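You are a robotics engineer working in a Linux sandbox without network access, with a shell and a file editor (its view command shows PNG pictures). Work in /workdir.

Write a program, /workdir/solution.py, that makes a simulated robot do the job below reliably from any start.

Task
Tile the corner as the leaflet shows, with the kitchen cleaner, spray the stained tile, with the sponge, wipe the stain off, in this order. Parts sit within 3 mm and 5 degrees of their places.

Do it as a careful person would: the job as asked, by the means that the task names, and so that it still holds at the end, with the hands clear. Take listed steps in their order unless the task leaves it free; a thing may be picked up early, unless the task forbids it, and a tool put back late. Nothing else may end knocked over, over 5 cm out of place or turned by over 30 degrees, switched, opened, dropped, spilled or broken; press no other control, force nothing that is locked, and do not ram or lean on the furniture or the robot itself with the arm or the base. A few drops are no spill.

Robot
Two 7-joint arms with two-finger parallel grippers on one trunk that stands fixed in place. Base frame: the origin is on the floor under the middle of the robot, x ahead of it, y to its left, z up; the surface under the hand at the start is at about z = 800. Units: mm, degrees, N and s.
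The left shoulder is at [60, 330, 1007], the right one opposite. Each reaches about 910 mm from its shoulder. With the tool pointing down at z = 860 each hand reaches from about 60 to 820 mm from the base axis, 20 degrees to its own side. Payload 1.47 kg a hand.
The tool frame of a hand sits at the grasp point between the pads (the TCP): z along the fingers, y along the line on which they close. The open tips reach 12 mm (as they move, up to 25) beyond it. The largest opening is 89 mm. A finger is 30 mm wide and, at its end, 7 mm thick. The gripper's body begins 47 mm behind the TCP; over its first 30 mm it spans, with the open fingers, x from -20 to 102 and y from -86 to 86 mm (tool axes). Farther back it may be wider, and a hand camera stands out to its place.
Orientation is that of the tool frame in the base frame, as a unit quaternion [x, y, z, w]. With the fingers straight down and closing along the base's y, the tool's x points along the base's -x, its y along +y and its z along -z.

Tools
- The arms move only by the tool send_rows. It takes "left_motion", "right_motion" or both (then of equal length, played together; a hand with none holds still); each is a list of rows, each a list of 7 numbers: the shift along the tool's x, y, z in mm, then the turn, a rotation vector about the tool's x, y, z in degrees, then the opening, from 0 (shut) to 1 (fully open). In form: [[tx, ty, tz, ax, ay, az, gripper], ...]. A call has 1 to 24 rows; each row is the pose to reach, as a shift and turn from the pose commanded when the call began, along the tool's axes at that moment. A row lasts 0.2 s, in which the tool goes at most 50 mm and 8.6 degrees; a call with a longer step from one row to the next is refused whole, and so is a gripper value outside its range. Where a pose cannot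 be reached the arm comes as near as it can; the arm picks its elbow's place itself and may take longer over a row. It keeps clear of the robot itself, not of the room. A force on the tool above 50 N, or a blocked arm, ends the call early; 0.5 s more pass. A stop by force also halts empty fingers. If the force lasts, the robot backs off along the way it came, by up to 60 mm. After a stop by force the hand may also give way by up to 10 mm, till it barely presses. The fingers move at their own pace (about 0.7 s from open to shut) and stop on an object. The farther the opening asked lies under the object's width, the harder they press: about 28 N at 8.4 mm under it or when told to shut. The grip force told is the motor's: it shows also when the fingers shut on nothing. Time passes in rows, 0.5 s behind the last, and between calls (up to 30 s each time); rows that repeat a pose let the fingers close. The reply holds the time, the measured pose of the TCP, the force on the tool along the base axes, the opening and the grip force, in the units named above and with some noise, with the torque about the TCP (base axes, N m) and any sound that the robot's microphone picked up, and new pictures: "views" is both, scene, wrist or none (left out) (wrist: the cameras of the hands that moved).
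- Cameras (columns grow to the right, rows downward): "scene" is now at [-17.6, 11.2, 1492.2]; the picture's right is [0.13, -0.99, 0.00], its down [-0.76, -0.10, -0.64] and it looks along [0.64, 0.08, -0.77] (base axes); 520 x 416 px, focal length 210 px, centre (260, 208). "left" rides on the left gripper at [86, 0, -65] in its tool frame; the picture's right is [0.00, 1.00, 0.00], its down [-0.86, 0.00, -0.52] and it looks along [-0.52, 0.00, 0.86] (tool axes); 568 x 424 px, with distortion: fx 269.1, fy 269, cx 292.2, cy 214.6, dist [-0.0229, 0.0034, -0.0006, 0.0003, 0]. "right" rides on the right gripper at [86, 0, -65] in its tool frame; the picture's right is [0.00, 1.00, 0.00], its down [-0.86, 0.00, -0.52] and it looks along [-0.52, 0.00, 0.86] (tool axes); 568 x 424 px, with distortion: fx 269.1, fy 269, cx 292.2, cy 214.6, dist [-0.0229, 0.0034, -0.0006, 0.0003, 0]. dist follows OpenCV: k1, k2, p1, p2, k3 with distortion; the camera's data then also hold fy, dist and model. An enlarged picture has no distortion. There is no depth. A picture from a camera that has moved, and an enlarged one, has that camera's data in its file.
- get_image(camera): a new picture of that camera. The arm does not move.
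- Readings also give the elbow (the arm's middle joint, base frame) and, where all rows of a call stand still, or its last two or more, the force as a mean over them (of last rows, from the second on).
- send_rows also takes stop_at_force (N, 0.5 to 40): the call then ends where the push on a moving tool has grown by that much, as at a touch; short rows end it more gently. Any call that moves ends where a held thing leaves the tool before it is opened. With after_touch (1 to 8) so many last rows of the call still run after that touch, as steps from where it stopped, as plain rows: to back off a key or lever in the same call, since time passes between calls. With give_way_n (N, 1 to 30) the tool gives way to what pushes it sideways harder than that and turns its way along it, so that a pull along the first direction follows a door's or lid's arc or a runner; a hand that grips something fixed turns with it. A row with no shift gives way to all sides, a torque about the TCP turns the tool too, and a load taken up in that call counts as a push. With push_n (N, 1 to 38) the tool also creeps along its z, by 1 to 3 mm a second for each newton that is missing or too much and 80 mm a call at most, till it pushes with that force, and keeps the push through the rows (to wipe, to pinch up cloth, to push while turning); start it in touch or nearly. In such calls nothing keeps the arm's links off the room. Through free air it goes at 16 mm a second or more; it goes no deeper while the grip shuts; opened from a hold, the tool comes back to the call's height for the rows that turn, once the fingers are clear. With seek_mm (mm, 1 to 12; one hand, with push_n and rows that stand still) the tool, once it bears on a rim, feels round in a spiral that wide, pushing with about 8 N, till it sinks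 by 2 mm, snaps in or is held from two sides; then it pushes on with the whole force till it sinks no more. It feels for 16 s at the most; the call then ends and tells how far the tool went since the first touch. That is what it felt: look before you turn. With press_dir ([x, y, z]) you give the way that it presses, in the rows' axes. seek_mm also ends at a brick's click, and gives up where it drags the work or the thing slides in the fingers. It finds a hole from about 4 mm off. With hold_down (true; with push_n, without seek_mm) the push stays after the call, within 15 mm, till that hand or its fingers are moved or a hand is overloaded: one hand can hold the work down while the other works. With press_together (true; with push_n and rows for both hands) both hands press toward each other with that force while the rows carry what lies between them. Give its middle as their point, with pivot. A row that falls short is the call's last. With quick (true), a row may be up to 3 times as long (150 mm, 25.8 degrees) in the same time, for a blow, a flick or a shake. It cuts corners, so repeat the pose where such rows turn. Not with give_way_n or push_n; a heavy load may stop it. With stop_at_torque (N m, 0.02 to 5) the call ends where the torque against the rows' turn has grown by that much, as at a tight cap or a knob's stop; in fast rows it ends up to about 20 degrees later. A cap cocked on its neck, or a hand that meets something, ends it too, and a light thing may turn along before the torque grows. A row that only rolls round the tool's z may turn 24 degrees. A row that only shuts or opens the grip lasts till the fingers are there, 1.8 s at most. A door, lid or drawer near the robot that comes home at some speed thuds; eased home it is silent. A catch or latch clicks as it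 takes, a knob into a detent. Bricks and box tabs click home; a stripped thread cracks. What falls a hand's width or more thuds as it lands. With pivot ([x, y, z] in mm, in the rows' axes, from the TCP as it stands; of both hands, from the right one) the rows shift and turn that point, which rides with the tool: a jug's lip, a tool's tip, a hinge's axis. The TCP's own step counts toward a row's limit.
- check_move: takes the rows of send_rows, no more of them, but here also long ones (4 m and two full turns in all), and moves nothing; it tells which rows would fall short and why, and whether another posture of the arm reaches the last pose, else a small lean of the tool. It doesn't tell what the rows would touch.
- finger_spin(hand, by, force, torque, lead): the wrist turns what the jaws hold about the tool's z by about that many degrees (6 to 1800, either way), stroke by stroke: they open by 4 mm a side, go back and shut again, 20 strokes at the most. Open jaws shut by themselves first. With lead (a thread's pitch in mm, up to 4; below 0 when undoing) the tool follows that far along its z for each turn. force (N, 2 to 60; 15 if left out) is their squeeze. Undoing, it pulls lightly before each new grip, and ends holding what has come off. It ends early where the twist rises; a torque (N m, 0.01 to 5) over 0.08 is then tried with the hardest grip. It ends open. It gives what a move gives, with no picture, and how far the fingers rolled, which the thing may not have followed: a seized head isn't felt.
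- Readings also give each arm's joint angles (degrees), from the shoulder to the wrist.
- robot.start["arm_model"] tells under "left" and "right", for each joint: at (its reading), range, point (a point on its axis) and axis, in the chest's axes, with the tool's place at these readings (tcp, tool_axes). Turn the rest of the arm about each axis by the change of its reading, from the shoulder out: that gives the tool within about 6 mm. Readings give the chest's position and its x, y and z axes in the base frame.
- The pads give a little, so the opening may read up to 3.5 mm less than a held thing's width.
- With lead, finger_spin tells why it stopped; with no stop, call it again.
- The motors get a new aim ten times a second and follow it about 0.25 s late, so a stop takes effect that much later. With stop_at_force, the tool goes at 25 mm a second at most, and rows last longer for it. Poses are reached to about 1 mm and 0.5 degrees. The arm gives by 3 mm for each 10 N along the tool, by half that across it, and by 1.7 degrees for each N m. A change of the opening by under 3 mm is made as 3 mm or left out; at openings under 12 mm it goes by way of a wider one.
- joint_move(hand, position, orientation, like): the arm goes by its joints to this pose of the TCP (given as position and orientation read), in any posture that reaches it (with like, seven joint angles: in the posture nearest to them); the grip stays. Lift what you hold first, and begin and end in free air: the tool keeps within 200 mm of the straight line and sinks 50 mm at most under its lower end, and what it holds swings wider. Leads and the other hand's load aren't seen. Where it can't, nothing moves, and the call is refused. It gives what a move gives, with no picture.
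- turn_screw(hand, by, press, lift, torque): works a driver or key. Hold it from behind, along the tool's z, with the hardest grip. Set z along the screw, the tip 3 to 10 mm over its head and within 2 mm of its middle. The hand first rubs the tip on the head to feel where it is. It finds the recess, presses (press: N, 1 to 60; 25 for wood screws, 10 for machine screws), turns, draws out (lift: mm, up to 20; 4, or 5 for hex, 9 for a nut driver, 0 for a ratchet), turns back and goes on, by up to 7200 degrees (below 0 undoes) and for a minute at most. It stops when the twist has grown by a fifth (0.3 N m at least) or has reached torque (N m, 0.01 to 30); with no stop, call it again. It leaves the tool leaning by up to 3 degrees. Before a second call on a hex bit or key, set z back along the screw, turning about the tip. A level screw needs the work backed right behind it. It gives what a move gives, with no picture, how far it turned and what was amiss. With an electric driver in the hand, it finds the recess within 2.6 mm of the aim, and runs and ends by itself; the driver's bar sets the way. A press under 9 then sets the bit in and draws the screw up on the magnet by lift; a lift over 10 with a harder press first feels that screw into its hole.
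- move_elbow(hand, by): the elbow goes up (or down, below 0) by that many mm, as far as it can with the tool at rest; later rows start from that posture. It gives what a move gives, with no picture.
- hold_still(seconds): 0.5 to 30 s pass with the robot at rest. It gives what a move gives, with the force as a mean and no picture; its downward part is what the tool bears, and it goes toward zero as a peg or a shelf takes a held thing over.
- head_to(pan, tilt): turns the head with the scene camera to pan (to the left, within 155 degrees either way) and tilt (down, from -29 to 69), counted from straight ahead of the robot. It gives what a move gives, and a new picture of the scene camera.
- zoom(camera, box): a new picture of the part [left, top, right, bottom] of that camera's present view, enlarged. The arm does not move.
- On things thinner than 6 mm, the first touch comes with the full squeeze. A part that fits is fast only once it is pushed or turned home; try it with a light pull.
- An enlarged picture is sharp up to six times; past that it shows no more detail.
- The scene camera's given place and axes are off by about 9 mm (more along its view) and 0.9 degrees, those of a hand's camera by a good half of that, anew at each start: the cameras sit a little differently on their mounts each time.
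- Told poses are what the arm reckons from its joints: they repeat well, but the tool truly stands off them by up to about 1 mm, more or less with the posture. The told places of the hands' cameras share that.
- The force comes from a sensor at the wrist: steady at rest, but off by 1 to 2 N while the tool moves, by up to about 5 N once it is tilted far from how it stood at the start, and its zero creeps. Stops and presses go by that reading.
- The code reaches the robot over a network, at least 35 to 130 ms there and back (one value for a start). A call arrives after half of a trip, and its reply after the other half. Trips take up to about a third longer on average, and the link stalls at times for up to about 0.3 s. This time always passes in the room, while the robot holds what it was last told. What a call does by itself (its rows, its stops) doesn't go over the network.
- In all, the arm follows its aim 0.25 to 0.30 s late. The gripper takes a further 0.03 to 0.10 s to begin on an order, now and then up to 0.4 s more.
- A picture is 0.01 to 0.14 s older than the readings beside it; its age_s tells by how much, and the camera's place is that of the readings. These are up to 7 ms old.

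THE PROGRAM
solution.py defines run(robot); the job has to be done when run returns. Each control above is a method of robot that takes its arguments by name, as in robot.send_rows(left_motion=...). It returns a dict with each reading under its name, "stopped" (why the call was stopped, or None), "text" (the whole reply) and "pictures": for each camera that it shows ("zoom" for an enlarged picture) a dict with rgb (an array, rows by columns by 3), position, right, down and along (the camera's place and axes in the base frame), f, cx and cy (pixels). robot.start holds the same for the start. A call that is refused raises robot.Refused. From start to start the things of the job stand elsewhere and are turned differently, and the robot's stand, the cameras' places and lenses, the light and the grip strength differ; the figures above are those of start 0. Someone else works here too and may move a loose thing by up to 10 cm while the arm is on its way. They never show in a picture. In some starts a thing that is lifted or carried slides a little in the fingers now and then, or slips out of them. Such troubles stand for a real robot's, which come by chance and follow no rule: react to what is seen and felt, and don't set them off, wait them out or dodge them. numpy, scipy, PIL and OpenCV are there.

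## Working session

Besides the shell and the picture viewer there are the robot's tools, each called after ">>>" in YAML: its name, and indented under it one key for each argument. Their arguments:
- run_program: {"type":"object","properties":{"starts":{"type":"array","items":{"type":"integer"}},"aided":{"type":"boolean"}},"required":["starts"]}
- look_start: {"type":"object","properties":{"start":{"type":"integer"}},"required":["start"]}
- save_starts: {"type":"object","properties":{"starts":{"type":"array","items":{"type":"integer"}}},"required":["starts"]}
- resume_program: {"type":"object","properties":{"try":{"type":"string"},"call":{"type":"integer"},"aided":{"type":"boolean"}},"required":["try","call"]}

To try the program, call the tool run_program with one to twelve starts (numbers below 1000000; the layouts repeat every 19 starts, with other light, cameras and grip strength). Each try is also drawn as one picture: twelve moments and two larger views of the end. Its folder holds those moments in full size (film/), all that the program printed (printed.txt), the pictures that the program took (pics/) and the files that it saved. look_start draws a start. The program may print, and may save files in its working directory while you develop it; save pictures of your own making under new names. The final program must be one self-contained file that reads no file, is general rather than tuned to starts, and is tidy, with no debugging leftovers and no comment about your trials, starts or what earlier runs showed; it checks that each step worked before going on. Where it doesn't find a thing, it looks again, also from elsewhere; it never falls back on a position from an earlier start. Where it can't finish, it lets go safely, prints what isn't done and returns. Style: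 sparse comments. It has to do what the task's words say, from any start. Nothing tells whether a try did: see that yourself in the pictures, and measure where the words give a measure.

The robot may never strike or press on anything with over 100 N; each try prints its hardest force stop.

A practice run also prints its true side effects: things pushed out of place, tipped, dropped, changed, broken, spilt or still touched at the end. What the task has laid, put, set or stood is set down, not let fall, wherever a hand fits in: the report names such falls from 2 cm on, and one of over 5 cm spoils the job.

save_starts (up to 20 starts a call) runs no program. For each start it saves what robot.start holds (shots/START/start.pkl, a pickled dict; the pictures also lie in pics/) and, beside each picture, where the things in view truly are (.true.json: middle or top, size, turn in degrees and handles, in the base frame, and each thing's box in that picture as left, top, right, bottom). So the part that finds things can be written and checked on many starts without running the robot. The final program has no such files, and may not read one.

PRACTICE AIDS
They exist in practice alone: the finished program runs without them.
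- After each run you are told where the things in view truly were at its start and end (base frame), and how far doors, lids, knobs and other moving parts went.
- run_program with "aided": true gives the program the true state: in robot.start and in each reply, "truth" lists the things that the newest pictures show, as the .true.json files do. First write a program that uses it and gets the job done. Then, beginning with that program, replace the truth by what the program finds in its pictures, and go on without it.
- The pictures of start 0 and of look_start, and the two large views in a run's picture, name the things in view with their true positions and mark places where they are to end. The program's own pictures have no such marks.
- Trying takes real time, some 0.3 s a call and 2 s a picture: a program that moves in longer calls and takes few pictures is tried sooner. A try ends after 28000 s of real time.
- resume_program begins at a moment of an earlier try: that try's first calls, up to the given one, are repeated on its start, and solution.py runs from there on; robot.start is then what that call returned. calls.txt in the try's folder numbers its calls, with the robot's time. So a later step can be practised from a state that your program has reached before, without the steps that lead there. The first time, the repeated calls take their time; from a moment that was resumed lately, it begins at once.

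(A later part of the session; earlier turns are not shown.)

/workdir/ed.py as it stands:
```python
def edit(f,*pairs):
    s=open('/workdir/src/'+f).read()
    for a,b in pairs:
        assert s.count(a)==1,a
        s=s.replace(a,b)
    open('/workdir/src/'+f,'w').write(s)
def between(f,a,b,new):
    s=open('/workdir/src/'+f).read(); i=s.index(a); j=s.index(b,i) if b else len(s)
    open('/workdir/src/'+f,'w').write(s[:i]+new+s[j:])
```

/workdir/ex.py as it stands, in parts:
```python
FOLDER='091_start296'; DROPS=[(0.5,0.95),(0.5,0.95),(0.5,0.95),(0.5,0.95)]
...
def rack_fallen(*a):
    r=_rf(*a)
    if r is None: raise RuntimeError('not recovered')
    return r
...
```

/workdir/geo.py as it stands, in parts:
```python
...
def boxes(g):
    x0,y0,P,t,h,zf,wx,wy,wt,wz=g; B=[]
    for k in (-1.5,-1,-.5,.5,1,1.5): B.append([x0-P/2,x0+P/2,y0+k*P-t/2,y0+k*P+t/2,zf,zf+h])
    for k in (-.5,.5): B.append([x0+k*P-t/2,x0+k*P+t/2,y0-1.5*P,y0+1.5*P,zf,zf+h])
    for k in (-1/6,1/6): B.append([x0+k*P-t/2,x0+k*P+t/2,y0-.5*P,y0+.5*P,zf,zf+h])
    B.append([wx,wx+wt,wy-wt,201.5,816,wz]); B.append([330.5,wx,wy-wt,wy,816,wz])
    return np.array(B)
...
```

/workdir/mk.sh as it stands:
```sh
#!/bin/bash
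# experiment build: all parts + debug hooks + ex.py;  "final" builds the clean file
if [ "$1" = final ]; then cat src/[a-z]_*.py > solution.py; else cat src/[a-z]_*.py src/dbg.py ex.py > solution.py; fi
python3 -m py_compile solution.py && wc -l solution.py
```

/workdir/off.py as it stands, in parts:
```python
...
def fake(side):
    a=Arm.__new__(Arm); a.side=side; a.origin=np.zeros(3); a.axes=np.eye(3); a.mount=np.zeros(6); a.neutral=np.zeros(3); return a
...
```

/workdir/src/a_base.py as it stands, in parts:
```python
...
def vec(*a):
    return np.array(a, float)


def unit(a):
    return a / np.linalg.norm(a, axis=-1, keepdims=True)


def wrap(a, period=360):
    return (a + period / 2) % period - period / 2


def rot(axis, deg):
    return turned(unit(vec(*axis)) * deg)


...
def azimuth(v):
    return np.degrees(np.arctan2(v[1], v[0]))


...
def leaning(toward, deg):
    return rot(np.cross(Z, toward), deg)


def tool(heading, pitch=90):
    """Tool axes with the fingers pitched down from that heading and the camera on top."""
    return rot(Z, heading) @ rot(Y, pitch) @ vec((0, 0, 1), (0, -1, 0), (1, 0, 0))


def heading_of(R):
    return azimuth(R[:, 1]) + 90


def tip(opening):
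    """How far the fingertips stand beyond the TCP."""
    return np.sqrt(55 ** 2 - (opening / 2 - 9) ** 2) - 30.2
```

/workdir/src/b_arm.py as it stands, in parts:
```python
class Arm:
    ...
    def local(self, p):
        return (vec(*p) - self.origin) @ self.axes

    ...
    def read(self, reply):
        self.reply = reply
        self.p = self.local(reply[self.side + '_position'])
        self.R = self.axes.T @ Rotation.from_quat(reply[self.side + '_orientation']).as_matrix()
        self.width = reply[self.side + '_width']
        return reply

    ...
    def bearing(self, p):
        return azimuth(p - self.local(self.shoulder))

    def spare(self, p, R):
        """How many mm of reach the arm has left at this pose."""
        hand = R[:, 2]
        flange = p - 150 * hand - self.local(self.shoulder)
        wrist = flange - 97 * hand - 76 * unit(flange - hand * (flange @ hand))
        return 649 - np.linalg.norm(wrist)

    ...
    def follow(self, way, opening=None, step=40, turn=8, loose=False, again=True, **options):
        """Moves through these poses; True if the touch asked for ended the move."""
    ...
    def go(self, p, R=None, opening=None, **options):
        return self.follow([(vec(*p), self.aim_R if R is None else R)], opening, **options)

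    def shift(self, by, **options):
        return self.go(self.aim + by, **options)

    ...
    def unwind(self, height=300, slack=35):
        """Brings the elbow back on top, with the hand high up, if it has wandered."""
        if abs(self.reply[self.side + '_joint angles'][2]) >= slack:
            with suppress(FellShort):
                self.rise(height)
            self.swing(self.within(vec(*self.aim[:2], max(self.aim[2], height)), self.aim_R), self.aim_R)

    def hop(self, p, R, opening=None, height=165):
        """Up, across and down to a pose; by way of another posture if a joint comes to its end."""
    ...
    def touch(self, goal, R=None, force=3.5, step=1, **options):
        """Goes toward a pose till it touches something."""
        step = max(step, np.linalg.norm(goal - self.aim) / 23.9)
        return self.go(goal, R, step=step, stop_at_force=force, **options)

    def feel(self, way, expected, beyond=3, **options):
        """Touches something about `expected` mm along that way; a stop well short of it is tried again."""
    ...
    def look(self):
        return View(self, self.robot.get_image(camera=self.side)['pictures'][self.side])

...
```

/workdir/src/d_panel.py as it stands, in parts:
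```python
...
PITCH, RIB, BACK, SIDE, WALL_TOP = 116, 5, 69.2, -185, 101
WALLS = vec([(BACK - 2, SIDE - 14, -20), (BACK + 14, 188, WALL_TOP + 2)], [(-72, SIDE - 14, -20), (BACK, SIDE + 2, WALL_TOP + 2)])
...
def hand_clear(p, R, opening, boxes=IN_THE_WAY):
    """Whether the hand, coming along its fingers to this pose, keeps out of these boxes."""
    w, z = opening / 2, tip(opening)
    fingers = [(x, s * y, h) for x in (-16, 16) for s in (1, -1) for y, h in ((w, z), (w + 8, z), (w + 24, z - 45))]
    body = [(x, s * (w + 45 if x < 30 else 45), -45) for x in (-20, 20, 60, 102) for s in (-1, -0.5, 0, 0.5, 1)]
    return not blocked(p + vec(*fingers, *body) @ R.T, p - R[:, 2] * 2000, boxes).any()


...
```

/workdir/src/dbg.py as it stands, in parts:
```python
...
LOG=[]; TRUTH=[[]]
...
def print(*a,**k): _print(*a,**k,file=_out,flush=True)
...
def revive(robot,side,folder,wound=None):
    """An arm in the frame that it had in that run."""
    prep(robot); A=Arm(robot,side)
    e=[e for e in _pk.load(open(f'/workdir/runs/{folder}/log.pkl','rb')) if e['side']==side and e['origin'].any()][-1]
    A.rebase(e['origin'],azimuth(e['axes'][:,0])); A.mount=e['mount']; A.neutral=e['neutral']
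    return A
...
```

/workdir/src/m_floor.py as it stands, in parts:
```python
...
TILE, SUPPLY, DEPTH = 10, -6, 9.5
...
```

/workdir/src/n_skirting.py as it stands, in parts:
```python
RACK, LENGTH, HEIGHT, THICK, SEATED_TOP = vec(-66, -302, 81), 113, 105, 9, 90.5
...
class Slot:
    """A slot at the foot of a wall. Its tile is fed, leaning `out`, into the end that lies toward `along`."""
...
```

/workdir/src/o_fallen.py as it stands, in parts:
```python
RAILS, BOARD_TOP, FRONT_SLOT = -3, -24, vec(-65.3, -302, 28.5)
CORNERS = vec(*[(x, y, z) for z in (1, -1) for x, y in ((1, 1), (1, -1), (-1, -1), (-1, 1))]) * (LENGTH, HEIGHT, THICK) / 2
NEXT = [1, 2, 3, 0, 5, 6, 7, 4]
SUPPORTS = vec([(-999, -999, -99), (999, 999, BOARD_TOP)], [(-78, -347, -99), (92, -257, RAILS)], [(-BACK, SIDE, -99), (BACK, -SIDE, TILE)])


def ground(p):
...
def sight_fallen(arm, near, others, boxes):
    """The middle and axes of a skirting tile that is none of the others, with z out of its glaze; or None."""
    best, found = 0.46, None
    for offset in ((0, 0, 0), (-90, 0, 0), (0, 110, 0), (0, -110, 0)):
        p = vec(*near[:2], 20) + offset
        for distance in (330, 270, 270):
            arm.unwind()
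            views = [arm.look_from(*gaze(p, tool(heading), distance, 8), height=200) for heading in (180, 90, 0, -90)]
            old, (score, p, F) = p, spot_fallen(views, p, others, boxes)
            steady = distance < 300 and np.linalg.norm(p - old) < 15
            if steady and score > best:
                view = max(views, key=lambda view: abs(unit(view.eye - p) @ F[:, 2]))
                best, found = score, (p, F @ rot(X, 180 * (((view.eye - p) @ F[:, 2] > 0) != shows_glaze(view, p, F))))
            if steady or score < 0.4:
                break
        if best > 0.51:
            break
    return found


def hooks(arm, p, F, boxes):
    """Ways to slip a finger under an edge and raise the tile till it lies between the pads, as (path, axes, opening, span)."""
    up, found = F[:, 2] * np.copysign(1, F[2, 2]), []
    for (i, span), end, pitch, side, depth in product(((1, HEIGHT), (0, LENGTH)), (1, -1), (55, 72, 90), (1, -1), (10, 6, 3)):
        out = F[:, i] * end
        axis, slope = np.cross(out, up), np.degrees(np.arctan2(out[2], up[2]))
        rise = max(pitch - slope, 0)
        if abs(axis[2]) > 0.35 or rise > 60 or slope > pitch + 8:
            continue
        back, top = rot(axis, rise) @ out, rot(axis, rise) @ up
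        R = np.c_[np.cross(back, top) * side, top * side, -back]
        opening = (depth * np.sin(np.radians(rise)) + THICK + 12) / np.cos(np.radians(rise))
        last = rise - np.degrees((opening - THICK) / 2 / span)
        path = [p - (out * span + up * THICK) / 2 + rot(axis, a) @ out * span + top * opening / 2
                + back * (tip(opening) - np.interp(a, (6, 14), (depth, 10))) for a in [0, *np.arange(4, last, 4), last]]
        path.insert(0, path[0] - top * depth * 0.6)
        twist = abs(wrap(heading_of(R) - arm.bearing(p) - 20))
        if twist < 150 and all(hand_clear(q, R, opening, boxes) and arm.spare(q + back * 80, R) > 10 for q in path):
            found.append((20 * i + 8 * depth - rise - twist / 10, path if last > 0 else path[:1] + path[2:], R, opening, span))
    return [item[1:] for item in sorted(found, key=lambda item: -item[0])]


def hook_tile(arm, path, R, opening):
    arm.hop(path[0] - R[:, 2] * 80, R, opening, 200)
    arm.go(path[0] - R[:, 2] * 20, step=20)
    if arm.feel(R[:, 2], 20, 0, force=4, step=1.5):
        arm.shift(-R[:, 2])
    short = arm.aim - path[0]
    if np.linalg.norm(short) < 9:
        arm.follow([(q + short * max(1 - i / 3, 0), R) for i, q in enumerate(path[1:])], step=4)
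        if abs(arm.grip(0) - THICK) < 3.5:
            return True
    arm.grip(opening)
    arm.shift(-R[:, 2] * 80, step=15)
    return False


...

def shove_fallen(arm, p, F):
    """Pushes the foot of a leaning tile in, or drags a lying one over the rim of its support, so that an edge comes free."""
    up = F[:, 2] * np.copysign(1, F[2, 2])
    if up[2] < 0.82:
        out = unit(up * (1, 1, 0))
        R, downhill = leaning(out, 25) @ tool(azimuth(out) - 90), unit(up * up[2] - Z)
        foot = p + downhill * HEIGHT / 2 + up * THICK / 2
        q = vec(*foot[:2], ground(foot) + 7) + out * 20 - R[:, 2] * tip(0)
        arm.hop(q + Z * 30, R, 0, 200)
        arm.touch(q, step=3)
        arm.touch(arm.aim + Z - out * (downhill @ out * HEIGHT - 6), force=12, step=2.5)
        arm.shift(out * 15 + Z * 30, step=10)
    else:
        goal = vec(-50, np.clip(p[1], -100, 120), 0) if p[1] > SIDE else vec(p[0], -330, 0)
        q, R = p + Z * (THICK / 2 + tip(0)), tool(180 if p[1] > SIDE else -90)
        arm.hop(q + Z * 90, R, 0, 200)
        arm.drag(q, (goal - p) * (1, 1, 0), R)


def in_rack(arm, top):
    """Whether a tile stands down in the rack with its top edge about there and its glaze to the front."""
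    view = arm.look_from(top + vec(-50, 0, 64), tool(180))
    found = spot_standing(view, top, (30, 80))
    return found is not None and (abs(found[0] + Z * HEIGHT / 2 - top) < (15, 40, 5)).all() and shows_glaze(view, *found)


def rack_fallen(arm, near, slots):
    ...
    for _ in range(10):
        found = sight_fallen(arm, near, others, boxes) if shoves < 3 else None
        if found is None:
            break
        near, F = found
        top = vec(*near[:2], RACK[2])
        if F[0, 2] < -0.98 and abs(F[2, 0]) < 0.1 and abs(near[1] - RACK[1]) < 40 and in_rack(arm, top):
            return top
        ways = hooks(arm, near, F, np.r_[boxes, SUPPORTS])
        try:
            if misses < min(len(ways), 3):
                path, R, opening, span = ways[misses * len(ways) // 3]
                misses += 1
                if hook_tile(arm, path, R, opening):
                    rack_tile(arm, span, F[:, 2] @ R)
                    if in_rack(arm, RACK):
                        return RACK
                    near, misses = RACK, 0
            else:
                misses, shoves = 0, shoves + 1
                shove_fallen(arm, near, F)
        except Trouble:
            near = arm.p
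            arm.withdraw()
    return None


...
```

```bash
cd /workdir && python3 - <<'E'
from ed import *
between('o_fallen.py','def hooks','def hook_tile','''def hooks(arm, p, F, boxes):
    """Ways to slip a finger under an edge and raise the tile till it lies between the pads, as (path, axes, opening, span)."""
    up, found = F[:, 2] * np.copysign(1, F[2, 2]), []
    for (i, span), end, pitch, side in product(((1, HEIGHT), (0, LENGTH)), (1, -1), (42, 55, 72, 90), (1, -1)):
        out = F[:, i] * end
        axis, slope = np.cross(out, up), np.degrees(np.arctan2(out[2], up[2]))
        rise = max(pitch - slope, 0)
        if abs(axis[2]) > 0.35 or rise > 60 or slope > pitch + 8:
            continue
        back, top = rot(axis, rise) @ out, rot(axis, rise) @ up
        R = np.c_[np.cross(back, top) * side, top * side, -back]
        twist = abs(wrap(heading_of(R) - arm.bearing(p) - 20))
        for depth in range(10, 1 if rise > 20 else 7, -1):
            opening = (depth * np.sin(np.radians(rise)) + THICK + 12) / np.cos(np.radians(rise))
            last = rise - np.degrees((opening - THICK) / 2 / span)
            path = [p - (out * span + up * THICK) / 2 + rot(axis, a) @ out * span + top * opening / 2
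                    + back * (tip(opening) - np.interp(a, (6, 14), (depth, 10))) for a in [0, *np.arange(4, last, 4), last]]
            path = [path[0] - top * (2 + depth * 0.4), *path[int(last < 0):]]
            if twist < 165 and all(hand_clear(q, R, opening, boxes) and 10 < arm.spare(q + back * 60, R) < 450 for q in path):
                found.append((20 * i + 5 * depth - max(rise / 3, 2 * rise - 70) - twist / 10, path, R, opening, span))
                break
    return [item[1:] for item in sorted(found, key=lambda item: -item[0])]


''')
between('o_fallen.py','def shove_fallen','def in_rack','''def shove_fallen(arm, p, F):
    """Pushes the foot of a leaning tile in, or draws a lying one over the front of its support, so that an edge comes free."""
    lying, edges = abs(F[2, 2]) > 0.82, (CORNERS[:4] + CORNERS[NEXT[:4]]) * (0.5, 0.5, 0) @ F.T
    if lying:
        by = (vec(-50, np.clip(p[1], -100, 120), 0) if p[1] > SIDE else vec(-103, RACK[1], 0)) - p
        edge = edges[(edges @ by).argmin()]
    else:
        edge = edges[edges[:, 2].argmin()]
        by = -edge * 1.6
    way = unit(-edge * (1, 1, 0))
    R = leaning(way, 15 if lying else -25) @ tool(arm.bearing(p) + 20 + wrap(azimuth(way) + 70 - arm.bearing(p), 180))
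    q = p + edge - way * 15 + Z * (0 if lying else 6) - R[:, 2] * tip(0)
    arm.hop(q - R[:, 2] * 110, R, 0, 200)
    if arm.touch(q, step=3):
        arm.shift(Z * 1.5)
    arm.touch(arm.aim + way * 8 + by * (1, 1, 0), force=8, step=2.5)
    arm.follow([(arm.aim - way * 4, R), (arm.aim - way * 4 - R[:, 2] * 110, R)], step=12)


''')
edit('o_fallen.py',
("""(BACK, -SIDE, TILE)])
""","""(BACK, -SIDE, TILE)])
LEAFLET = vec(*[[(x, -999, -99), (999, -405, z)] for x, z in ((-35, 10), (0, 60), (40, 240))])
"""),
("np.r_[boxes, SUPPORTS]","np.r_[boxes, SUPPORTS, LEAFLET]"),
("""        try:
            if misses < min(len(ways), 3):
                path, R, opening, span = ways[misses * len(ways) // 3]""","""        try:
            arm.unwind()
            if misses < min(len(ways), 2):
                path, R, opening, span = ways[misses]"""))
E
cat > t.py <<'E'
exec(open('/workdir/off.py').read())
for f in ('m_floor','n_skirting','o_fallen'): exec(open(f'/workdir/src/{f}.py').read())
np.set_printoptions(precision=0)
def lie(slope,face,end=0): return rot(Z,face)@rot(Y,slope)@rot(Z,0 if end else 90)
for org in ((400,16,835),(500,116,835),(450,-34,835)):
  a=fake('right'); a.sign=-1; a.origin=vec(*org); a.shoulder=vec(60,-330,1007); print(org)
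  for name,p,F,n in [('A front',(-118.4,-301,-3.1),lie(8,180),1),('A2',(-103,-302,0),lie(12,180),1),('ped',(-132,-294,-10.4),lie(0,180),1),('B lean',(4.5,-302,40.7),lie(63,180),2),('B lean+',(5,-302,42.1),lie(62,180),2),('C rails',(-20.6,-302,3.8),lie(0,0),3),('C2',(-70,-302,3),lie(0,0),2),('floor',(-50,10,15),lie(0,0),1),('tilt',(-73,11,3),lie(30,180),1),('wall',(40,0,58),lie(65,180),1),('rear',(128,-302,-12),lie(17,0),4)]:
    racked=[FRONT_SLOT+X*48*i for i in range(n,4)]; boxes=vec(*WALLS,*[(q-(5,57,53),q+(5,57,53)) for q in racked],*SUPPORTS,*LEAFLET)
    t=time.time(); W=hooks(a,vec(*p),F,boxes)
    print(' ',name,len(W),*[f"| {s} dir{R[:,2]*10} h{heading_of(R):.0f} o{o:.0f} n{len(P)}" for P,R,o,s in W[:2]])
E
python3 t.py
```

```text
(400, 16, 835)
  A front 6 | 113 dir[ 1.  7. -7.] h9 o35 n11 | 113 dir[ 1. -7. -7.] h171 o35 n11
  A2 6 | 113 dir[ 1.  7. -7.] h13 o36 n11 | 113 dir[ 1. -7. -7.] h167 o36 n11
  ped 3 | 113 dir[ 0.  6. -8.] h-0 o41 n14 | 113 dir[ 0.  6. -8.] h180 o41 n14
  B lean 2 | 105 dir[ -0.   0. -10.] h90 o25 n8 | 105 dir[ -0.   0. -10.] h270 o25 n8
  B lean+ 2 | 105 dir[ -0.   0. -10.] h90 o26 n8 | 105 dir[ -0.   0. -10.] h270 o26 n8
  C rails 1 | 113 dir[ 0.  6. -8.] h180 o51 n14
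  C2 2 | 113 dir[ 0.  7. -7.] h180 o37 n11 | 113 dir[ 0.  6. -8.] h180 o51 n14
  floor 4 | 105 dir[ 7. -0. -7.] h90 o37 n11 | 105 dir[ 7. -0. -7.] h270 o37 n11
  tilt 4 | 105 dir[ -3.   0. -10.] h90 o37 n11 | 105 dir[ -3.   0. -10.] h270 o37 n11
  wall 0
  rear 0
(500, 116, 835)
  A front 6 | 113 dir[ 1.  7. -7.] h9 o35 n11 | 113 dir[ 1. -7. -7.] h171 o35 n11
  A2 6 | 113 dir[ 1.  7. -7.] h13 o36 n11 | 113 dir[ 1. -7. -7.] h167 o36 n11
  ped 3 | 113 dir[ 0.  6. -8.] h-0 o41 n14 | 113 dir[ 0.  6. -8.] h180 o41 n14
  B lean 2 | 105 dir[ -0.   0. -10.] h90 o25 n8 | 105 dir[ -0.   0. -10.] h270 o25 n8
  B lean+ 2 | 105 dir[ -0.   0. -10.] h90 o26 n8 | 105 dir[ -0.   0. -10.] h270 o26 n8
  C rails 1 | 113 dir[ 0.  6. -8.] h180 o51 n14
  C2 2 | 113 dir[ 0.  7. -7.] h180 o37 n11 | 113 dir[ 0.  6. -8.] h180 o51 n14
  floor 4 | 105 dir[ 7. -0. -7.] h90 o37 n11 | 105 dir[ 7. -0. -7.] h270 o37 n11
  tilt 4 | 105 dir[ -3.   0. -10.] h90 o37 n11 | 105 dir[ -3.   0. -10.] h270 o37 n11
  wall 0
  rear 0
(450, -34, 835)
  A front 4 | 113 dir[ 1.  7. -7.] h9 o35 n11 | 113 dir[ 1. -7. -7.] h171 o35 n11
  A2 4 | 113 dir[ 1.  7. -7.] h13 o36 n11 | 113 dir[ 1. -7. -7.] h167 o36 n11
  ped 3 | 113 dir[ 0.  6. -8.] h-0 o41 n14 | 113 dir[ 0.  6. -8.] h180 o41 n14
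  B lean 2 | 105 dir[ -0.   0. -10.] h90 o25 n8 | 105 dir[ -0.   0. -10.] h270 o25 n8
  B lean+ 2 | 105 dir[ -0.   0. -10.] h90 o26 n8 | 105 dir[ -0.   0. -10.] h270 o26 n8
  C rails 1 | 113 dir[ 0.  6. -8.] h180 o51 n14
  C2 2 | 113 dir[ 0.  7. -7.] h180 o37 n11 | 113 dir[ 0.  6. -8.] h180 o51 n14
  floor 4 | 105 dir[ 7. -0. -7.] h90 o37 n11 | 105 dir[ 7. -0. -7.] h270 o37 n11
  tilt 4 | 105 dir[ -3.   0. -10.] h90 o37 n11 | 105 dir[ -3.   0. -10.] h270 o37 n11
  wall 0
  rear 0
```

```bash
cd /workdir && python3 - <<'E'
from ed import *
edit('o_fallen.py',("up, found = F[:, 2] * np.copysign(1, F[2, 2]), []","up, found = F[:, 2] * np.copysign(1, F[2, 2]), {}"),
("""                found.append((20 * i + 5 * depth - max(rise / 3, 2 * rise - 70) - twist / 10, path, R, opening, span))
                break
    return [item[1:] for item in sorted(found, key=lambda item: -item[0])]""",
"""                cost = max(rise / 3, 2 * rise - 70) + twist / 10 - 5 * depth - 20 * i
                if cost < found.get((i, end), [np.inf])[0]:
                    found[i, end] = cost, path, R, opening, span
                break
    return [item[1:] for item in sorted(found.values(), key=lambda item: item[0])]"""),
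("vec(-50, np.clip(p[1], -100, 120), 0)","vec(-68, np.clip(p[1], -100, 120), 0)"))
E
cat > ex_one.py <<'E'
def run(robot):
  A=revive(robot,'right',FOLDER); slots=[*(Slot(vec(BACK, i * PITCH, RIB), -X, Y * (i or 1)) for i in (0, 1, -1)), Slot(vec(0, SIDE, RIB), Y, -X)]
  for s in slots[:FILLED]: s.filled=True
  try: _print(rack_fallen(A,vec(*NEAR),slots))
  except Exception as e:
    import traceback; print(traceback.format_exc()); _print('FAILED',repr(e))
  finally: _pk.dump(LOG,open('log.pkl','wb'))
E
cat > one.sh <<'E'
#!/bin/bash
(echo "FOLDER='$1'; FILLED=$2; NEAR=$3"; cat ex_one.py) > ex.py; ./mk.sh
E
chmod +x one.sh; ./one.sh 091_start296 2 '(-20,-300,0)'
```

```text
1877 solution.py
```

>>> resume_program:
  try: "103_start296"
  call: 807
  aided: true

```text
start 296: the program ran to its end; ended at 2314 s after 153 calls; force stops 0; side effects: none; picture: runs/104_start296/film.png
truly, at the start (base frame, mm): white floor tile middle [285.0, 285.0, 824.0], turned 0.0 degrees; white floor tile middle [258.0, 155.0, 824.0], turned -90.0 degrees; white floor tile middle [258.0, -139.0, 824.0], turned -90.0 degrees; white floor tile middle [258.0, -286.0, 824.0], turned -90.0 degrees; grey floor tile middle [432.0, 265.0, 824.0], turned 0.0 degrees; grey floor tile middle [432.0, 335.0, 824.0], turned 0.0 degrees; grey floor tile middle [258.0, 8.0, 824.0], turned -90.0 degrees; skirting tile middle [479.0, -286.0, 863.0], turned -90.0 degrees; stained tile middle [335.0, -286.0, 863.0], turned -90.0 degrees; skirting tile middle [383.0, -286.0, 863.0], turned -90.0 degrees; skirting tile middle [431.0, -286.0, 863.0], turned -90.0 degrees; kitchen cleaner middle [821.0, -425.0, 935.0], turned -46.0 degrees; sponge middle [630.0, -310.0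, 816.0]; corner panel middle [406.0, 10.0, 873.0], turned -90.0 degrees; tiling board middle [355.0, -10.0, 816.0], turned -90.0 degrees; blue nozzle middle [728.0, 23.0, 1068.0], turned to 0.0 degrees (shut 0.0, open 90.0)
truly, at the end (base frame, mm): white floor tile middle [401.0, 161.0, 840.0], turned 180.0 degrees; white floor tile middle [401.0, 103.0, 840.0], turned 180.0 degrees; white floor tile middle [400.0, -129.0, 840.0], turned 0.0 degrees; white floor tile middle [400.0, -71.0, 840.0], turned 0.0 degrees; grey floor tile middle [439.0, 16.0, 840.0], turned -90.0 degrees; grey floor tile middle [400.0, 16.0, 840.0], turned -90.0 degrees; grey floor tile middle [361.0, 16.0, 840.0], turned -90.0 degrees; skirting tile middle [479.0, -286.0, 863.0], turned -90.0 degrees; stained tile middle [465.0, 16.0, 873.0], turned -90.0 degrees; skirting tile middle [465.0, 132.0, 873.0], turned -90.0 degrees; skirting tile middle [380.0, -273.0, 837.0], turned -90.0 degrees; kitchen cleaner middle [821.0, -425.0, 935.0], turned -46.0 degrees; sponge middle [630.0, -310.0, 816.0]; tiling board middle [355.0, -10.0, 816.0], turned -90.0 degrees; corner panel middle [406.0, 10.0, 873.0], turned -90.0 degrees; tiling leaflet middle [419.0, -625.0, 933.0], turned -110.0 degrees
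truly, parts that move: blue nozzle turns from 0 (shut) to 90 (open) degrees: 0 at the start, 0 to 0 on the way, 0 at the end; blue trigger turns from 0 (shut) to 30 (open) degrees: -0 at the start, -0 to -0 on the way, -0 at the end; kitchen cleaner trigger turns from 0 (shut) to 20 (open) degrees: -0 at the start, -0 to -0 on the way, -0 at the end; soap dispenser pump slides from 0 (shut) to 13 (open) mm: -0 at the start, -0 to -0 on the way, -0 at the end
None
```

```bash
cd /workdir && grep -v "spot_fallen" runs/104_start296/dbg.txt | sed 's/  */ /g' | cut -c1-220
```

```text
 sight_fallen [ -21. -301.7 3.7] slope 179 face 88 long -90/-1 TRUE [ -20.6 -301.9 1.9] y-90.0 t90 #8
 hooks 1
 feel False -0.2 hook_tile False from [ -21. -348.5 19.7] n14 dir [ 0. 5.7 -8.2] open 52 end [ -20.9 -357.5 170. ] w 52.1 q[74,-92,-60,135,-40,92,-141] t1984.5
 swing right 1 1.3 q[55,-52,-50,119,-3,90,-165] t1987.3
 sight_fallen [ -20.3 -294.5 3.3] slope 179 face -75 long 90/-1 TRUE [ -20.6 -294.9 1.9] y-90.0 t90 #16
 hooks 1
 touch True [-1.6 -0.5 10.5] F[ 0. 1.2 -0.1]
 touch False [-0.5 0.4 0.2] F[ 0.3 0.9 -0.1]
 shove_fallen [ -77.1 -300.9 145. ] q[32,-60,-16,161,-22,65,-61] t2066.0
 sight_fallen [ -20.5 -295.1 3.5] slope 179 face 82 long 90/1 TRUE [ -20.6 -294.9 1.9] y-90.0 t90 #24
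 hooks 1
 feel False 0.1 hook_tile False from [ -20.5 -344.8 21.8] n14 dir [ 0. 5.7 -8.2] open 48 end [ -21.8 -350.6 170. ] w 47.9 q[75,-92,-59,135,-40,91,-140] t2151.9
 swing right 1 1.4 q[55,-51,-50,119,-3,89,-165] t2154.9
 sight_fallen [ -20.7 -288.3 3.8] slope 179 face 61 long -90/-1 TRUE [ -20.6 -288.9 1.9] y-90.0 t90 #32
 hooks 0
 touch True [-3.4 -0.2 13. ] F[-0.6 0.8 0.7]
 touch False [0.2 0.2 0.1] F[0. 1.1 0. ]
 shove_fallen [ -77.9 -301.9 149.2] q[32,-61,-16,161,-22,66,-61] t2233.7
 sight_fallen [ -20.4 -288.7 3.2] slope 180 face 96 long -90/-0 TRUE [ -20.6 -288.9 1.9] y-90.0 t90 #40
 hooks 0
 touch True [-3.8 -0.5 14.5] F[-0.7 1. 0.8]
 touch False [ 0.1 -0. -0.1] F[0.4 1.2 0.3]
 shove_fallen [ -78.7 -301.8 148.8] q[43,-64,-24,160,-30,70,-53] t2313.5
 rack_fallen None
```

```bash
cd /workdir && python3 - <<'E'
from ed import *
edit('o_fallen.py',("leaning(way, 15 if lying else -25)","leaning(way, 30 if lying else -25)"),("Z * (0 if lying else 6)","Z * (1 if lying else 6)"))
E
./one.sh 091_start296 2 '(-20,-300,0)'
```

```text
1877 solution.py
```

>>> resume_program:
  try: "103_start296"
  call: 807
  aided: true

```text
start 296: the program ran to its end; ended at 2308 s after 153 calls; force stops 0; side effects: none; picture: runs/105_start296/film.png
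truly, at the start (base frame, mm): white floor tile middle [285.0, 285.0, 824.0], turned 0.0 degrees; white floor tile middle [258.0, 155.0, 824.0], turned -90.0 degrees; white floor tile middle [258.0, -139.0, 824.0], turned -90.0 degrees; white floor tile middle [258.0, -286.0, 824.0], turned -90.0 degrees; grey floor tile middle [432.0, 265.0, 824.0], turned 0.0 degrees; grey floor tile middle [432.0, 335.0, 824.0], turned 0.0 degrees; grey floor tile middle [258.0, 8.0, 824.0], turned -90.0 degrees; skirting tile middle [479.0, -286.0, 863.0], turned -90.0 degrees; stained tile middle [335.0, -286.0, 863.0], turned -90.0 degrees; skirting tile middle [383.0, -286.0, 863.0], turned -90.0 degrees; skirting tile middle [431.0, -286.0, 863.0], turned -90.0 degrees; kitchen cleaner middle [821.0, -425.0, 935.0], turned -46.0 degrees; sponge middle [630.0, -310.0, 816.0]; corner panel middle [406.0, 10.0, 873.0], turned -90.0 degrees; tiling board middle [355.0, -10.0, 816.0], turned -90.0 degrees; blue nozzle middle [728.0, 23.0, 1068.0], turned to 0.0 degrees (shut 0.0, open 90.0)
truly, at the end (base frame, mm): white floor tile middle [401.0, 161.0, 840.0], turned 180.0 degrees; white floor tile middle [401.0, 103.0, 840.0], turned 180.0 degrees; white floor tile middle [400.0, -129.0, 840.0], turned 0.0 degrees; white floor tile middle [400.0, -71.0, 840.0], turned 0.0 degrees; grey floor tile middle [439.0, 16.0, 840.0], turned -90.0 degrees; grey floor tile middle [400.0, 16.0, 840.0], turned -90.0 degrees; grey floor tile middle [361.0, 16.0, 840.0], turned -90.0 degrees; skirting tile middle [479.0, -286.0, 863.0], turned -90.0 degrees; stained tile middle [465.0, 16.0, 873.0], turned -90.0 degrees; skirting tile middle [465.0, 132.0, 873.0], turned -90.0 degrees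; skirting tile middle [381.0, -273.0, 837.0], turned -90.0 degrees; kitchen cleaner middle [821.0, -425.0, 935.0], turned -46.0 degrees; sponge middle [630.0, -310.0, 816.0]; tiling board middle [355.0, -10.0, 816.0], turned -90.0 degrees; corner panel middle [406.0, 10.0, 873.0], turned -90.0 degrees; tiling leaflet middle [419.0, -625.0, 933.0], turned -110.0 degrees
truly, parts that move: blue nozzle turns from 0 (shut) to 90 (open) degrees: 0 at the start, 0 to 0 on the way, 0 at the end; kitchen cleaner trigger turns from 0 (shut) to 20 (open) degrees: -0 at the start, -0 to -0 on the way, -0 at the end
None
```

```bash
cd /workdir && grep -v "spot_fallen" runs/105_start296/dbg.txt | sed 's/  */ /g' | cut -c1-220
```

```text
 sight_fallen [ -20.9 -301.8 4.2] slope 179 face 168 long 90/0 TRUE [ -20.6 -301.9 1.9] y-90.0 t90 #8
 hooks 1
 feel False -0.0 hook_tile False from [ -20.7 -349.3 20.9] n14 dir [-0.1 5.7 -8.2] open 51 end [ -19.8 -357.9 169.6] w 51.4 q[75,-92,-60,134,-40,92,-140] t1984.2
 swing right 1 1.5 q[53,-48,-50,118,0,90,-168] t1987.3
 sight_fallen [ -19.9 -294. 4.5] slope 178 face 4 long 90/0 TRUE [ -19.6 -294.9 1.9] y-90.0 t90 #16
 hooks 1
 touch True [-11.6 0.8 20. ] F[-1.1 -0.8 0.8]
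 touch False [ 0. -0. 0.1] F[ 0.3 0.2 -0.3]
 shove_fallen [-117.7 -300.5 145. ] q[53,-94,-18,173,-42,82,-39] t2064.6
 sight_fallen [ -19.8 -293.9 4.2] slope 180 face -89 long 90/-0 TRUE [ -19.6 -294.9 1.9] y-90.0 t90 #24
 hooks 1
 feel False -1.0 hook_tile False from [ -20. -346.5 25.2] n14 dir [ 0. 5.7 -8.2] open 43 end [ -19.8 -350.4 171.2] w 43.0 q[75,-92,-59,135,-40,91,-140] t2149.4
 swing right 1 1.5 q[47,-44,-47,119,4,89,-172] t2152.3
 sight_fallen [ -19.9 -288.8 4.2] slope 180 face 40 long -90/-0 TRUE [ -19.6 -288.9 1.9] y-90.0 t90 #32
 hooks 0
 touch True [-13.5 -0.5 23.4] F[0.5 1.2 0.7]
 touch False [-0.1 0.4 -0.3] F[0.5 0.9 0. ]
 shove_fallen [-120.8 -301.9 145.8] q[55,-97,-19,174,-43,84,-39] t2229.2
 sight_fallen [ -19.9 -288.7 3.9] slope 180 face -135 long -90/0 TRUE [ -19.6 -288.9 1.9] y-90.0 t90 #40
 hooks 0
 touch True [-14.2 0.3 24.9] F[-0.1 1. 0.8]
 touch False [-0.3 0. 0. ] F[ 0.2 1. -0.1]
 shove_fallen [-121.4 -301.1 146.9] q[60,-98,-19,173,-45,88,-35] t2307.7
 rack_fallen None
```

```bash
cd /workdir && python3 - <<'E'
from ed import *
between('o_fallen.py','def shove_fallen','def in_rack','''def shove_fallen(arm, p, F, boxes):
    """Pushes the foot of a leaning tile in, or draws a lying one over the front of its support, so that an edge comes free."""
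    lying, edges = abs(F[2, 2]) > 0.82, (CORNERS[:4] + CORNERS[NEXT[:4]]) * (0.5, 0.5, 0) @ F.T
    goal = vec(-68, np.clip(p[1], -100, 120), 0) if p[1] > SIDE else vec(-103, RACK[1], 0)
    edge = edges[(edges @ (goal - p if lying else Z)).argmin()]
    way, by = unit(-edge * (1, 1, 0)), (goal - p if lying else -1.6 * edge) * (1, 1, 0)
    for lean, turn in product((10, 30) if lying else (-25, -40), (90, -90)):
        R = leaning(way, lean) @ tool(azimuth(way) + turn)
        q = p + edge - way * 15 + Z * (1 if lying else 6) - R[:, 2] * tip(0)
        if all(hand_clear(point, R, 0, boxes) and handy(arm, point, R) for point in (q, q + by)):
            arm.hop(q - R[:, 2] * 90, R, 0, 200)
            if arm.touch(q, step=3):
                arm.shift(Z * 1.5)
            arm.touch(arm.aim + way * 8 + by, force=8, step=2.5)
            arm.follow([(arm.aim - way * 4, R), (arm.aim - way * 4 + Z * 60, R)], step=12)
            return


''')
edit('o_fallen.py',("def hooks(","""def twist(arm, p, R):
    return abs(wrap(heading_of(R) - arm.bearing(p) - 20))


def handy(arm, p, R):
    return twist(arm, p, R) < 165 and 10 < arm.spare(p - R[:, 2] * 60, R) < 480


def hooks("""),
("""        twist = abs(wrap(heading_of(R) - arm.bearing(p) - 20))
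""",""),
("if twist < 165 and all(hand_clear(q, R, opening, boxes) and 10 < arm.spare(q + back * 60, R) < 450 for q in path):","if all(hand_clear(q, R, opening, boxes) and handy(arm, q, R) for q in path):"),
("+ twist / 10 -","+ twist(arm, p, R) / 10 -"),
("shove_fallen(arm, near, F)","shove_fallen(arm, near, F, np.r_[boxes, LEAFLET])"))
E
./one.sh 091_start296 2 '(-20,-300,0)'
```

```text
1883 solution.py
```

>>> resume_program:
  try: "103_start296"
  call: 807
  aided: true

```text
start 296: the program ran to its end; ended at 2360 s after 171 calls; force stops 0; side effects: none; picture: runs/106_start296/film.png
truly, at the start (base frame, mm): white floor tile middle [285.0, 285.0, 824.0], turned 0.0 degrees; white floor tile middle [258.0, 155.0, 824.0], turned -90.0 degrees; white floor tile middle [258.0, -139.0, 824.0], turned -90.0 degrees; white floor tile middle [258.0, -286.0, 824.0], turned -90.0 degrees; grey floor tile middle [432.0, 265.0, 824.0], turned 0.0 degrees; grey floor tile middle [432.0, 335.0, 824.0], turned 0.0 degrees; grey floor tile middle [258.0, 8.0, 824.0], turned -90.0 degrees; skirting tile middle [479.0, -286.0, 863.0], turned -90.0 degrees; stained tile middle [335.0, -286.0, 863.0], turned -90.0 degrees; skirting tile middle [383.0, -286.0, 863.0], turned -90.0 degrees; skirting tile middle [431.0, -286.0, 863.0], turned -90.0 degrees; kitchen cleaner middle [821.0, -425.0, 935.0], turned -46.0 degrees; sponge middle [630.0, -310.0, 816.0]; corner panel middle [406.0, 10.0, 873.0], turned -90.0 degrees; tiling board middle [355.0, -10.0, 816.0], turned -90.0 degrees; blue nozzle middle [728.0, 23.0, 1068.0], turned to 0.0 degrees (shut 0.0, open 90.0)
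truly, at the end (base frame, mm): white floor tile middle [401.0, 161.0, 840.0], turned 180.0 degrees; white floor tile middle [401.0, 103.0, 840.0], turned 180.0 degrees; white floor tile middle [400.0, -129.0, 840.0], turned 0.0 degrees; white floor tile middle [400.0, -71.0, 840.0], turned 0.0 degrees; grey floor tile middle [439.0, 16.0, 840.0], turned -90.0 degrees; grey floor tile middle [400.0, 16.0, 840.0], turned -90.0 degrees; grey floor tile middle [361.0, 16.0, 840.0], turned -90.0 degrees; skirting tile middle [479.0, -286.0, 863.0], turned -90.0 degrees; stained tile middle [465.0, 16.0, 873.0], turned -90.0 degrees; skirting tile middle [465.0, 132.0, 873.0], turned -90.0 degrees; skirting tile middle [380.0, -270.0, 837.0], turned -90.0 degrees; kitchen cleaner middle [821.0, -425.0, 935.0], turned -46.0 degrees; sponge middle [630.0, -310.0, 816.0]; tiling board middle [355.0, -10.0, 816.0], turned -90.0 degrees; corner panel middle [406.0, 10.0, 873.0], turned -90.0 degrees; tiling leaflet middle [419.0, -625.0, 933.0], turned -110.0 degrees
truly, parts that move: blue nozzle turns from 0 (shut) to 90 (open) degrees: 0 at the start, 0 to 0 on the way, 0 at the end; kitchen cleaner trigger turns from 0 (shut) to 20 (open) degrees: -0 at the start, -0 to -0 on the way, -0 at the end
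None
```

```bash
cd /workdir && grep -v "spot_fallen" runs/106_start296/dbg.txt | sed 's/  */ /g' | cut -c1-220
```

```text
 sight_fallen [ -21. -301.4 4. ] slope 179 face -2 long 90/-0 TRUE [ -20.6 -301.9 1.9] y-90.0 t90 #8
 hooks 1
 feel False -0.1 hook_tile False from [ -21.3 -349.1 20.7] n14 dir [ 0.1 5.7 -8.2] open 51 end [ -23.4 -358.2 169.3] w 50.4 q[73,-92,-60,136,-40,91,-142] t1985.2
 swing right 1 2.1 q[55,-52,-49,119,-3,89,-165] t1989.6
 sight_fallen [ -20.7 -292.8 4.2] slope 179 face -58 long -90/1 TRUE [ -20.6 -292.9 1.9] y-90.0 t90 #16
 hooks 0
 shove_fallen [ -20.9 -314.3 189.3] q[1,-31,4,136,2,75,93] t2034.0
 sight_fallen [ -20.9 -292.7 3.9] slope 179 face -12 long 90/-0 TRUE [ -20.6 -292.9 1.9] y-90.0 t90 #24
 hooks 1
 feel False -0.2 hook_tile False from [ -21.1 -346.9 26.2] n14 dir [ 0.1 5.7 -8.2] open 41 end [ -23.9 -351.1 170. ] w 40.2 q[74,-93,-59,136,-41,91,-141] t2133.6
 swing right 1 1.5 q[46,-45,-46,120,3,89,-172] t2136.7
 sight_fallen [ -20.5 -291.7 4.1] slope 179 face -132 long 90/-0 TRUE [ -20.6 -291.9 1.9] y-90.0 t90 #32
 hooks 1
 shove_fallen [ -21.8 -312.8 188. ] q[-2,-31,6,136,4,75,92] t2180.8
 sight_fallen [ -20.8 -291.8 4. ] slope 179 face 78 long 90/1 TRUE [ -20.6 -291.9 1.9] y-90.0 t90 #40
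 hooks 1
 feel False 0.3 hook_tile False from [ -20.8 -346.1 26. ] n15 dir [ 0. 5.7 -8.2] open 41 end [ -22.9 -349.3 172.2] w 41.3 q[74,-90,-60,136,-39,90,-141] t2282.9
 swing right 1 1.5 q[47,-45,-47,120,4,89,-172] t2286.6
 sight_fallen [ -20.9 -285.7 4.8] slope 178 face 59 long -90/-1 TRUE [ -20.6 -285.9 1.9] y-90.0 t90 #48
 hooks 0
 touch True [-1.3 1.2 9.9] F[0.2 0.9 1. ]
 touch False [-0.3 0.2 0.4] F[0.2 1.4 0.2]
 shove_fallen [ -45. -301.1 102.4] q[0,-42,10,160,6,53,95] t2359.5
 rack_fallen None
```

```bash
cd /workdir && python3 - <<'E'
from ed import *
edit('o_fallen.py',("product((10, 30) if lying","product((30, 15) if lying"),("R) < 480","R) < 540"))
s=open('t.py').read()
s+='''    calls=[]
    a.hop=lambda p,R,*k: print('       shove',p,'dir',R[:,2]*10,'h',round(heading_of(R)),'spare',round(a.spare(p,R))); a.touch=a.follow=a.shift=lambda *k,**kk:False; a.aim=Z
    shove_fallen(a,vec(*p),F,np.r_[boxes[:-6],LEAFLET])
'''
s=s.replace(",(500,116,835),(450,-34,835))",",(500,116,835))")
open('t.py','w').write(s)
E
python3 t.py; ./one.sh 091_start296 2 '(-20,-300,0)'
```

```text
(400, 16, 835)
  A front 2 | 113 dir[ 1.  7. -7.] h9 o35 n11 | 113 dir[ 1. -7. -7.] h171 o35 n11
       shove [-128. -301.   89.] dir [-5.  0. -9.] h 90 spare 329
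  A2 2 | 113 dir[ 1.  7. -7.] h13 o36 n11 | 113 dir[ 1. -7. -7.] h167 o36 n11
       shove [-103. -316.  100.] dir [-0. -5. -9.] h 180 spare 388
  ped 2 | 113 dir[ 0.  6. -8.] h-0 o41 n14 | 113 dir[-0. -6. -8.] h180 o41 n14
       shove [-142. -294.   89.] dir [-5.  0. -9.] h 90 spare 340
  B lean 1 | 105 dir[ -0.   0. -10.] h90 o25 n8
       shove [ -83. -302.  103.] dir [ 4. -0. -9.] h 90 spare 496
  B lean+ 1 | 105 dir[ -0.   0. -10.] h90 o26 n8
       shove [ -83. -302.  105.] dir [ 4. -0. -9.] h 90 spare 495
  C rails 1 | 113 dir[ 0.  6. -8.] h180 o51 n14
       shove [ -10. -302.  104.] dir [ 5. -0. -9.] h 270 spare 468
  C2 1 | 113 dir[ 0.  7. -7.] h180 o37 n11
       shove [ -60. -302.  103.] dir [ 5. -0. -9.] h 270 spare 504
  floor 1 | 105 dir[ 7. -0. -7.] h90 o37 n11
       shove [-40.  10. 115.] dir [ 5. -0. -9.] h 270 spare 297
  tilt 1 | 105 dir[ -3.   0. -10.] h90 o37 n11
       shove [-76.  11.  77.] dir [-5.  0. -9.] h 90 spare 171
  wall 0
       shove [-45.   0. 120.] dir [ 4. -0. -9.] h 90 spare 293
  rear 0
       shove [ 164. -302.   84.] dir [  3.  -0. -10.] h 270 spare 258
(500, 116, 835)
  A front 2 | 113 dir[ 1.  7. -7.] h9 o35 n11 | 113 dir[ 1. -7. -7.] h171 o35 n11
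       shove [-128. -301.   89.] dir [-5.  0. -9.] h 90 spare 223
  A2 2 | 113 dir[ 1.  7. -7.] h13 o36 n11 | 113 dir[ 1. -7. -7.] h167 o36 n11
       shove [-103. -316.  100.] dir [-0. -5. -9.] h 180 spare 265
  ped 3 | 105 dir[ 6. -0. -8.] h90 o41 n14 | 113 dir[ 0.  6. -8.] h-0 o41 n14
       shove [-142. -294.   89.] dir [-5.  0. -9.] h 90 spare 234
  B lean 1 | 105 dir[ -0.   0. -10.] h90 o25 n8
       shove [ -83. -302.  103.] dir [ 4. -0. -9.] h 90 spare 395
  B lean+ 1 | 105 dir[ -0.   0. -10.] h90 o26 n8
       shove [ -83. -302.  105.] dir [ 4. -0. -9.] h 90 spare 394
  C rails 1 | 113 dir[ 0.  6. -8.] h180 o51 n14
       shove [ -10. -302.  104.] dir [ 5. -0. -9.] h 270 spare 356
  C2 2 | 105 dir[ 6. -0. -8.] h90 o51 n13 | 113 dir[ 0.  7. -7.] h180 o37 n11
       shove [ -60. -302.  103.] dir [ 5. -0. -9.] h 270 spare 397
  floor 1 | 105 dir[ 7. -0. -7.] h90 o37 n11
       shove [-40.  10. 115.] dir [ 5. -0. -9.] h 270 spare 169
  tilt 1 | 105 dir[ -3.   0. -10.] h90 o37 n11
       shove [-76.  11.  77.] dir [-5.  0. -9.] h 90 spare 35
  wall 0
       shove [-45.   0. 120.] dir [ 4. -0. -9.] h 90 spare 166
  rear 0
       shove [ 136. -302.   72.] dir [ 5. -0. -9.] h 270 spare 233
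1883 solution.py
```

>>> resume_program:
  try: "103_start296"
  call: 807
  aided: true

```text
start 296: the program ran to its end; ended at 2399 s after 183 calls; force stops 0; side effects: none; picture: runs/107_start296/film.png
truly, at the start (base frame, mm): white floor tile middle [285.0, 285.0, 824.0], turned 0.0 degrees; white floor tile middle [258.0, 155.0, 824.0], turned -90.0 degrees; white floor tile middle [258.0, -139.0, 824.0], turned -90.0 degrees; white floor tile middle [258.0, -286.0, 824.0], turned -90.0 degrees; grey floor tile middle [432.0, 265.0, 824.0], turned 0.0 degrees; grey floor tile middle [432.0, 335.0, 824.0], turned 0.0 degrees; grey floor tile middle [258.0, 8.0, 824.0], turned -90.0 degrees; skirting tile middle [479.0, -286.0, 863.0], turned -90.0 degrees; stained tile middle [335.0, -286.0, 863.0], turned -90.0 degrees; skirting tile middle [383.0, -286.0, 863.0], turned -90.0 degrees; skirting tile middle [431.0, -286.0, 863.0], turned -90.0 degrees; kitchen cleaner middle [821.0, -425.0, 935.0], turned -46.0 degrees; sponge middle [630.0, -310.0, 816.0]; corner panel middle [406.0, 10.0, 873.0], turned -90.0 degrees; tiling board middle [355.0, -10.0, 816.0], turned -90.0 degrees; blue nozzle middle [728.0, 23.0, 1068.0], turned to 0.0 degrees (shut 0.0, open 90.0)
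truly, at the end (base frame, mm): white floor tile middle [400.0, 161.0, 840.0], turned 180.0 degrees; white floor tile middle [400.0, 103.0, 840.0], turned 180.0 degrees; white floor tile middle [400.0, -129.0, 840.0], turned 0.0 degrees; white floor tile middle [400.0, -71.0, 840.0], turned 0.0 degrees; grey floor tile middle [439.0, 16.0, 840.0], turned -90.0 degrees; grey floor tile middle [400.0, 16.0, 840.0], turned -90.0 degrees; grey floor tile middle [361.0, 16.0, 840.0], turned -90.0 degrees; skirting tile middle [479.0, -286.0, 863.0], turned -90.0 degrees; stained tile middle [465.0, 16.0, 873.0], turned -90.0 degrees; skirting tile middle [465.0, 132.0, 873.0], turned -90.0 degrees; skirting tile middle [325.0, -272.0, 837.0], turned -92.0 degrees; kitchen cleaner middle [821.0, -425.0, 935.0], turned -46.0 degrees; sponge middle [630.0, -310.0, 816.0]; tiling board middle [355.0, -10.0, 816.0], turned -90.0 degrees; corner panel middle [406.0, 10.0, 873.0], turned -90.0 degrees; tiling leaflet middle [419.0, -625.0, 933.0], turned -110.0 degrees
truly, parts that move: blue nozzle turns from 0 (shut) to 90 (open) degrees: 0 at the start, 0 to 0 on the way, 0 at the end; kitchen cleaner trigger turns from 0 (shut) to 20 (open) degrees: -0 at the start, -0 to -0 on the way, -0 at the end
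None
```

```bash
cd /workdir && grep -v "spot_fallen" runs/107_start296/dbg.txt | sed 's/  */ /g' | cut -c1-220
```

```text
 sight_fallen [ -20.8 -301.8 4. ] slope 179 face 9 long -90/-0 TRUE [ -20.6 -301.9 1.9] y-90.0 t90 #8
 hooks 1
 feel False -0.1 hook_tile False from [ -21.3 -349.3 20.5] n14 dir [ 0.2 5.7 -8.2] open 51 end [ -24.3 -357.8 169.6] w 51.4 q[72,-91,-60,136,-39,90,-143] t1984.8
 swing right 1 1.3 q[54,-52,-49,120,-3,89,-166] t1987.5
 sight_fallen [ -21.1 -293.8 4.3] slope 179 face -76 long 90/-1 TRUE [ -20.6 -293.9 1.9] y-90.0 t90 #16
 hooks 1
 touch False [ 0.5 -0.1 0.9] F[-0.2 0.6 -0.1]
 touch True [43.6 3.5 1.2] F[-1.5 -0.4 3.4]
 shove_fallen [ -7.1 -297.9 87. ] q[42,-52,-39,168,-61,39,142] t2059.6
 swing right 1 1.6 q[9,-51,2,140,-4,61,101] t2063.2
 sight_fallen [ -59.8 -296.7 4. ] slope 179 face -9 long 90/-0 TRUE [ -59.6 -296.8 1.9] y-90.0 t90 #24
 hooks 1
 feel False 0.4 hook_tile False from [ -59.5 -356.8 19.7] n11 dir [ 0. 7.4 -6.7] open 35 end [ -60.9 -389.9 140.7] w 34.6 q[58,-98,-69,139,-34,91,-155] t2153.0
 swing right 1 1.3 q[48,-61,-54,122,2,93,-171] t2155.9
 sight_fallen [ -60.5 -287.7 4.2] slope 178 face 21 long -90/-1 TRUE [ -59.6 -287.8 1.9] y-89.0 t90 #32
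 hooks 0
 touch False [ 0.1 -1.4 0.1] F[0. 0.8 0. ]
 touch False [ 1.2 -0.8 2.6] F[1.9 2.1 6.2]
 shove_fallen [ -51.7 -302.6 87.6] q[40,-69,-35,176,-57,50,138] t2231.2
 swing right 1 2.2 q[1,-36,1,121,1,95,92] t2266.1
 sight_fallen [ -74.9 -289.7 4.2] slope 179 face -14 long 89/-0 TRUE [ -74.6 -289.8 1.9] y-91.0 t90 #40
 hooks 1
 feel False -0.0 hook_tile False from [ -76.3 -354.7 24.1] n12 dir [ 0.3 7.4 -6.7] open 30 end [ -79.6 -383.1 141.2] w 30.1 q[53,-98,-68,144,-32,90,-155] t2323.6
 swing right 1 1.5 q[43,-62,-51,126,4,93,-171] t2326.7
 sight_fallen [ -74.7 -287.4 4.2] slope 178 face -8 long 89/-0 TRUE [ -74.6 -287.8 1.9] y-91.0 t90 #48
 hooks 1
 touch False [0.2 1.9 0.4] F[0.2 1.4 0.1]
 touch False [1.5 2.2 2.5] F[2.6 1.3 3.8]
 shove_fallen [ -51.3 -301. 88. ] q[39,-68,-33,176,-55,49,139] t2399.2
 rack_fallen None
```

```bash
cd /workdir && awk '$2>2120&&$2<2146' runs/107_start296/calls.txt | tr '\n' ';'; cat > ex.py <<'E'
def T(A):
    A.look(); t=min((t for t in TRUTH[0] if t['name']=='skirting tile'),key=lambda t:np.linalg.norm(A.local(t['centre'])-(-60,-297,2)))
    return A.local(t['centre']),t['tilt'],t['foot_top_z']
def run(robot):
    A=revive(robot,'right','091_start296'); p=vec(-59.6,-296.8,1.9)
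    for rise in (42,32):
        out,up,span,depth=-Y,Z,113,9; axis=np.cross(out,up)
        back, top = rot(axis, rise) @ out, rot(axis, rise) @ up; R=np.c_[np.cross(back, top), top, -back]
        if R[0,0]>0: R=R@rot(Z,180)
        opening = (depth * np.sin(np.radians(rise)) + THICK + 12) / np.cos(np.radians(rise))
        path = [p - (out * span + up * THICK) / 2 + rot(axis, a) @ out * span + top * opening / 2 + back * (tip(opening) - depth) for a in (0,0,1,2,4,8,14)]
        path[0]=path[0]-top*5
        A.hop(path[0]+back*60,R,opening,200); A.go(path[0]+back*15,step=20); _print(rise,A.feel(-back,15,0,force=4,step=1.5),A.width,opening)
        for q in path:
            A.go(q,step=3); _print(A.p-q,A.force,*T(A))
        A.go(path[1],step=3); A.go(path[0],step=3); A.shift(back*60); p=T(A)[0]; p[2]=1.9
    _pk.dump(LOG,open('log.pkl','wb'))
E
./mk.sh
```

```text
892 2133.8 s send_rows;893 2137.7 s send_rows;894 2139.3 s send_rows;895 2140.5 s send_rows;896 2143.9 s send_rows;1892 solution.py
```

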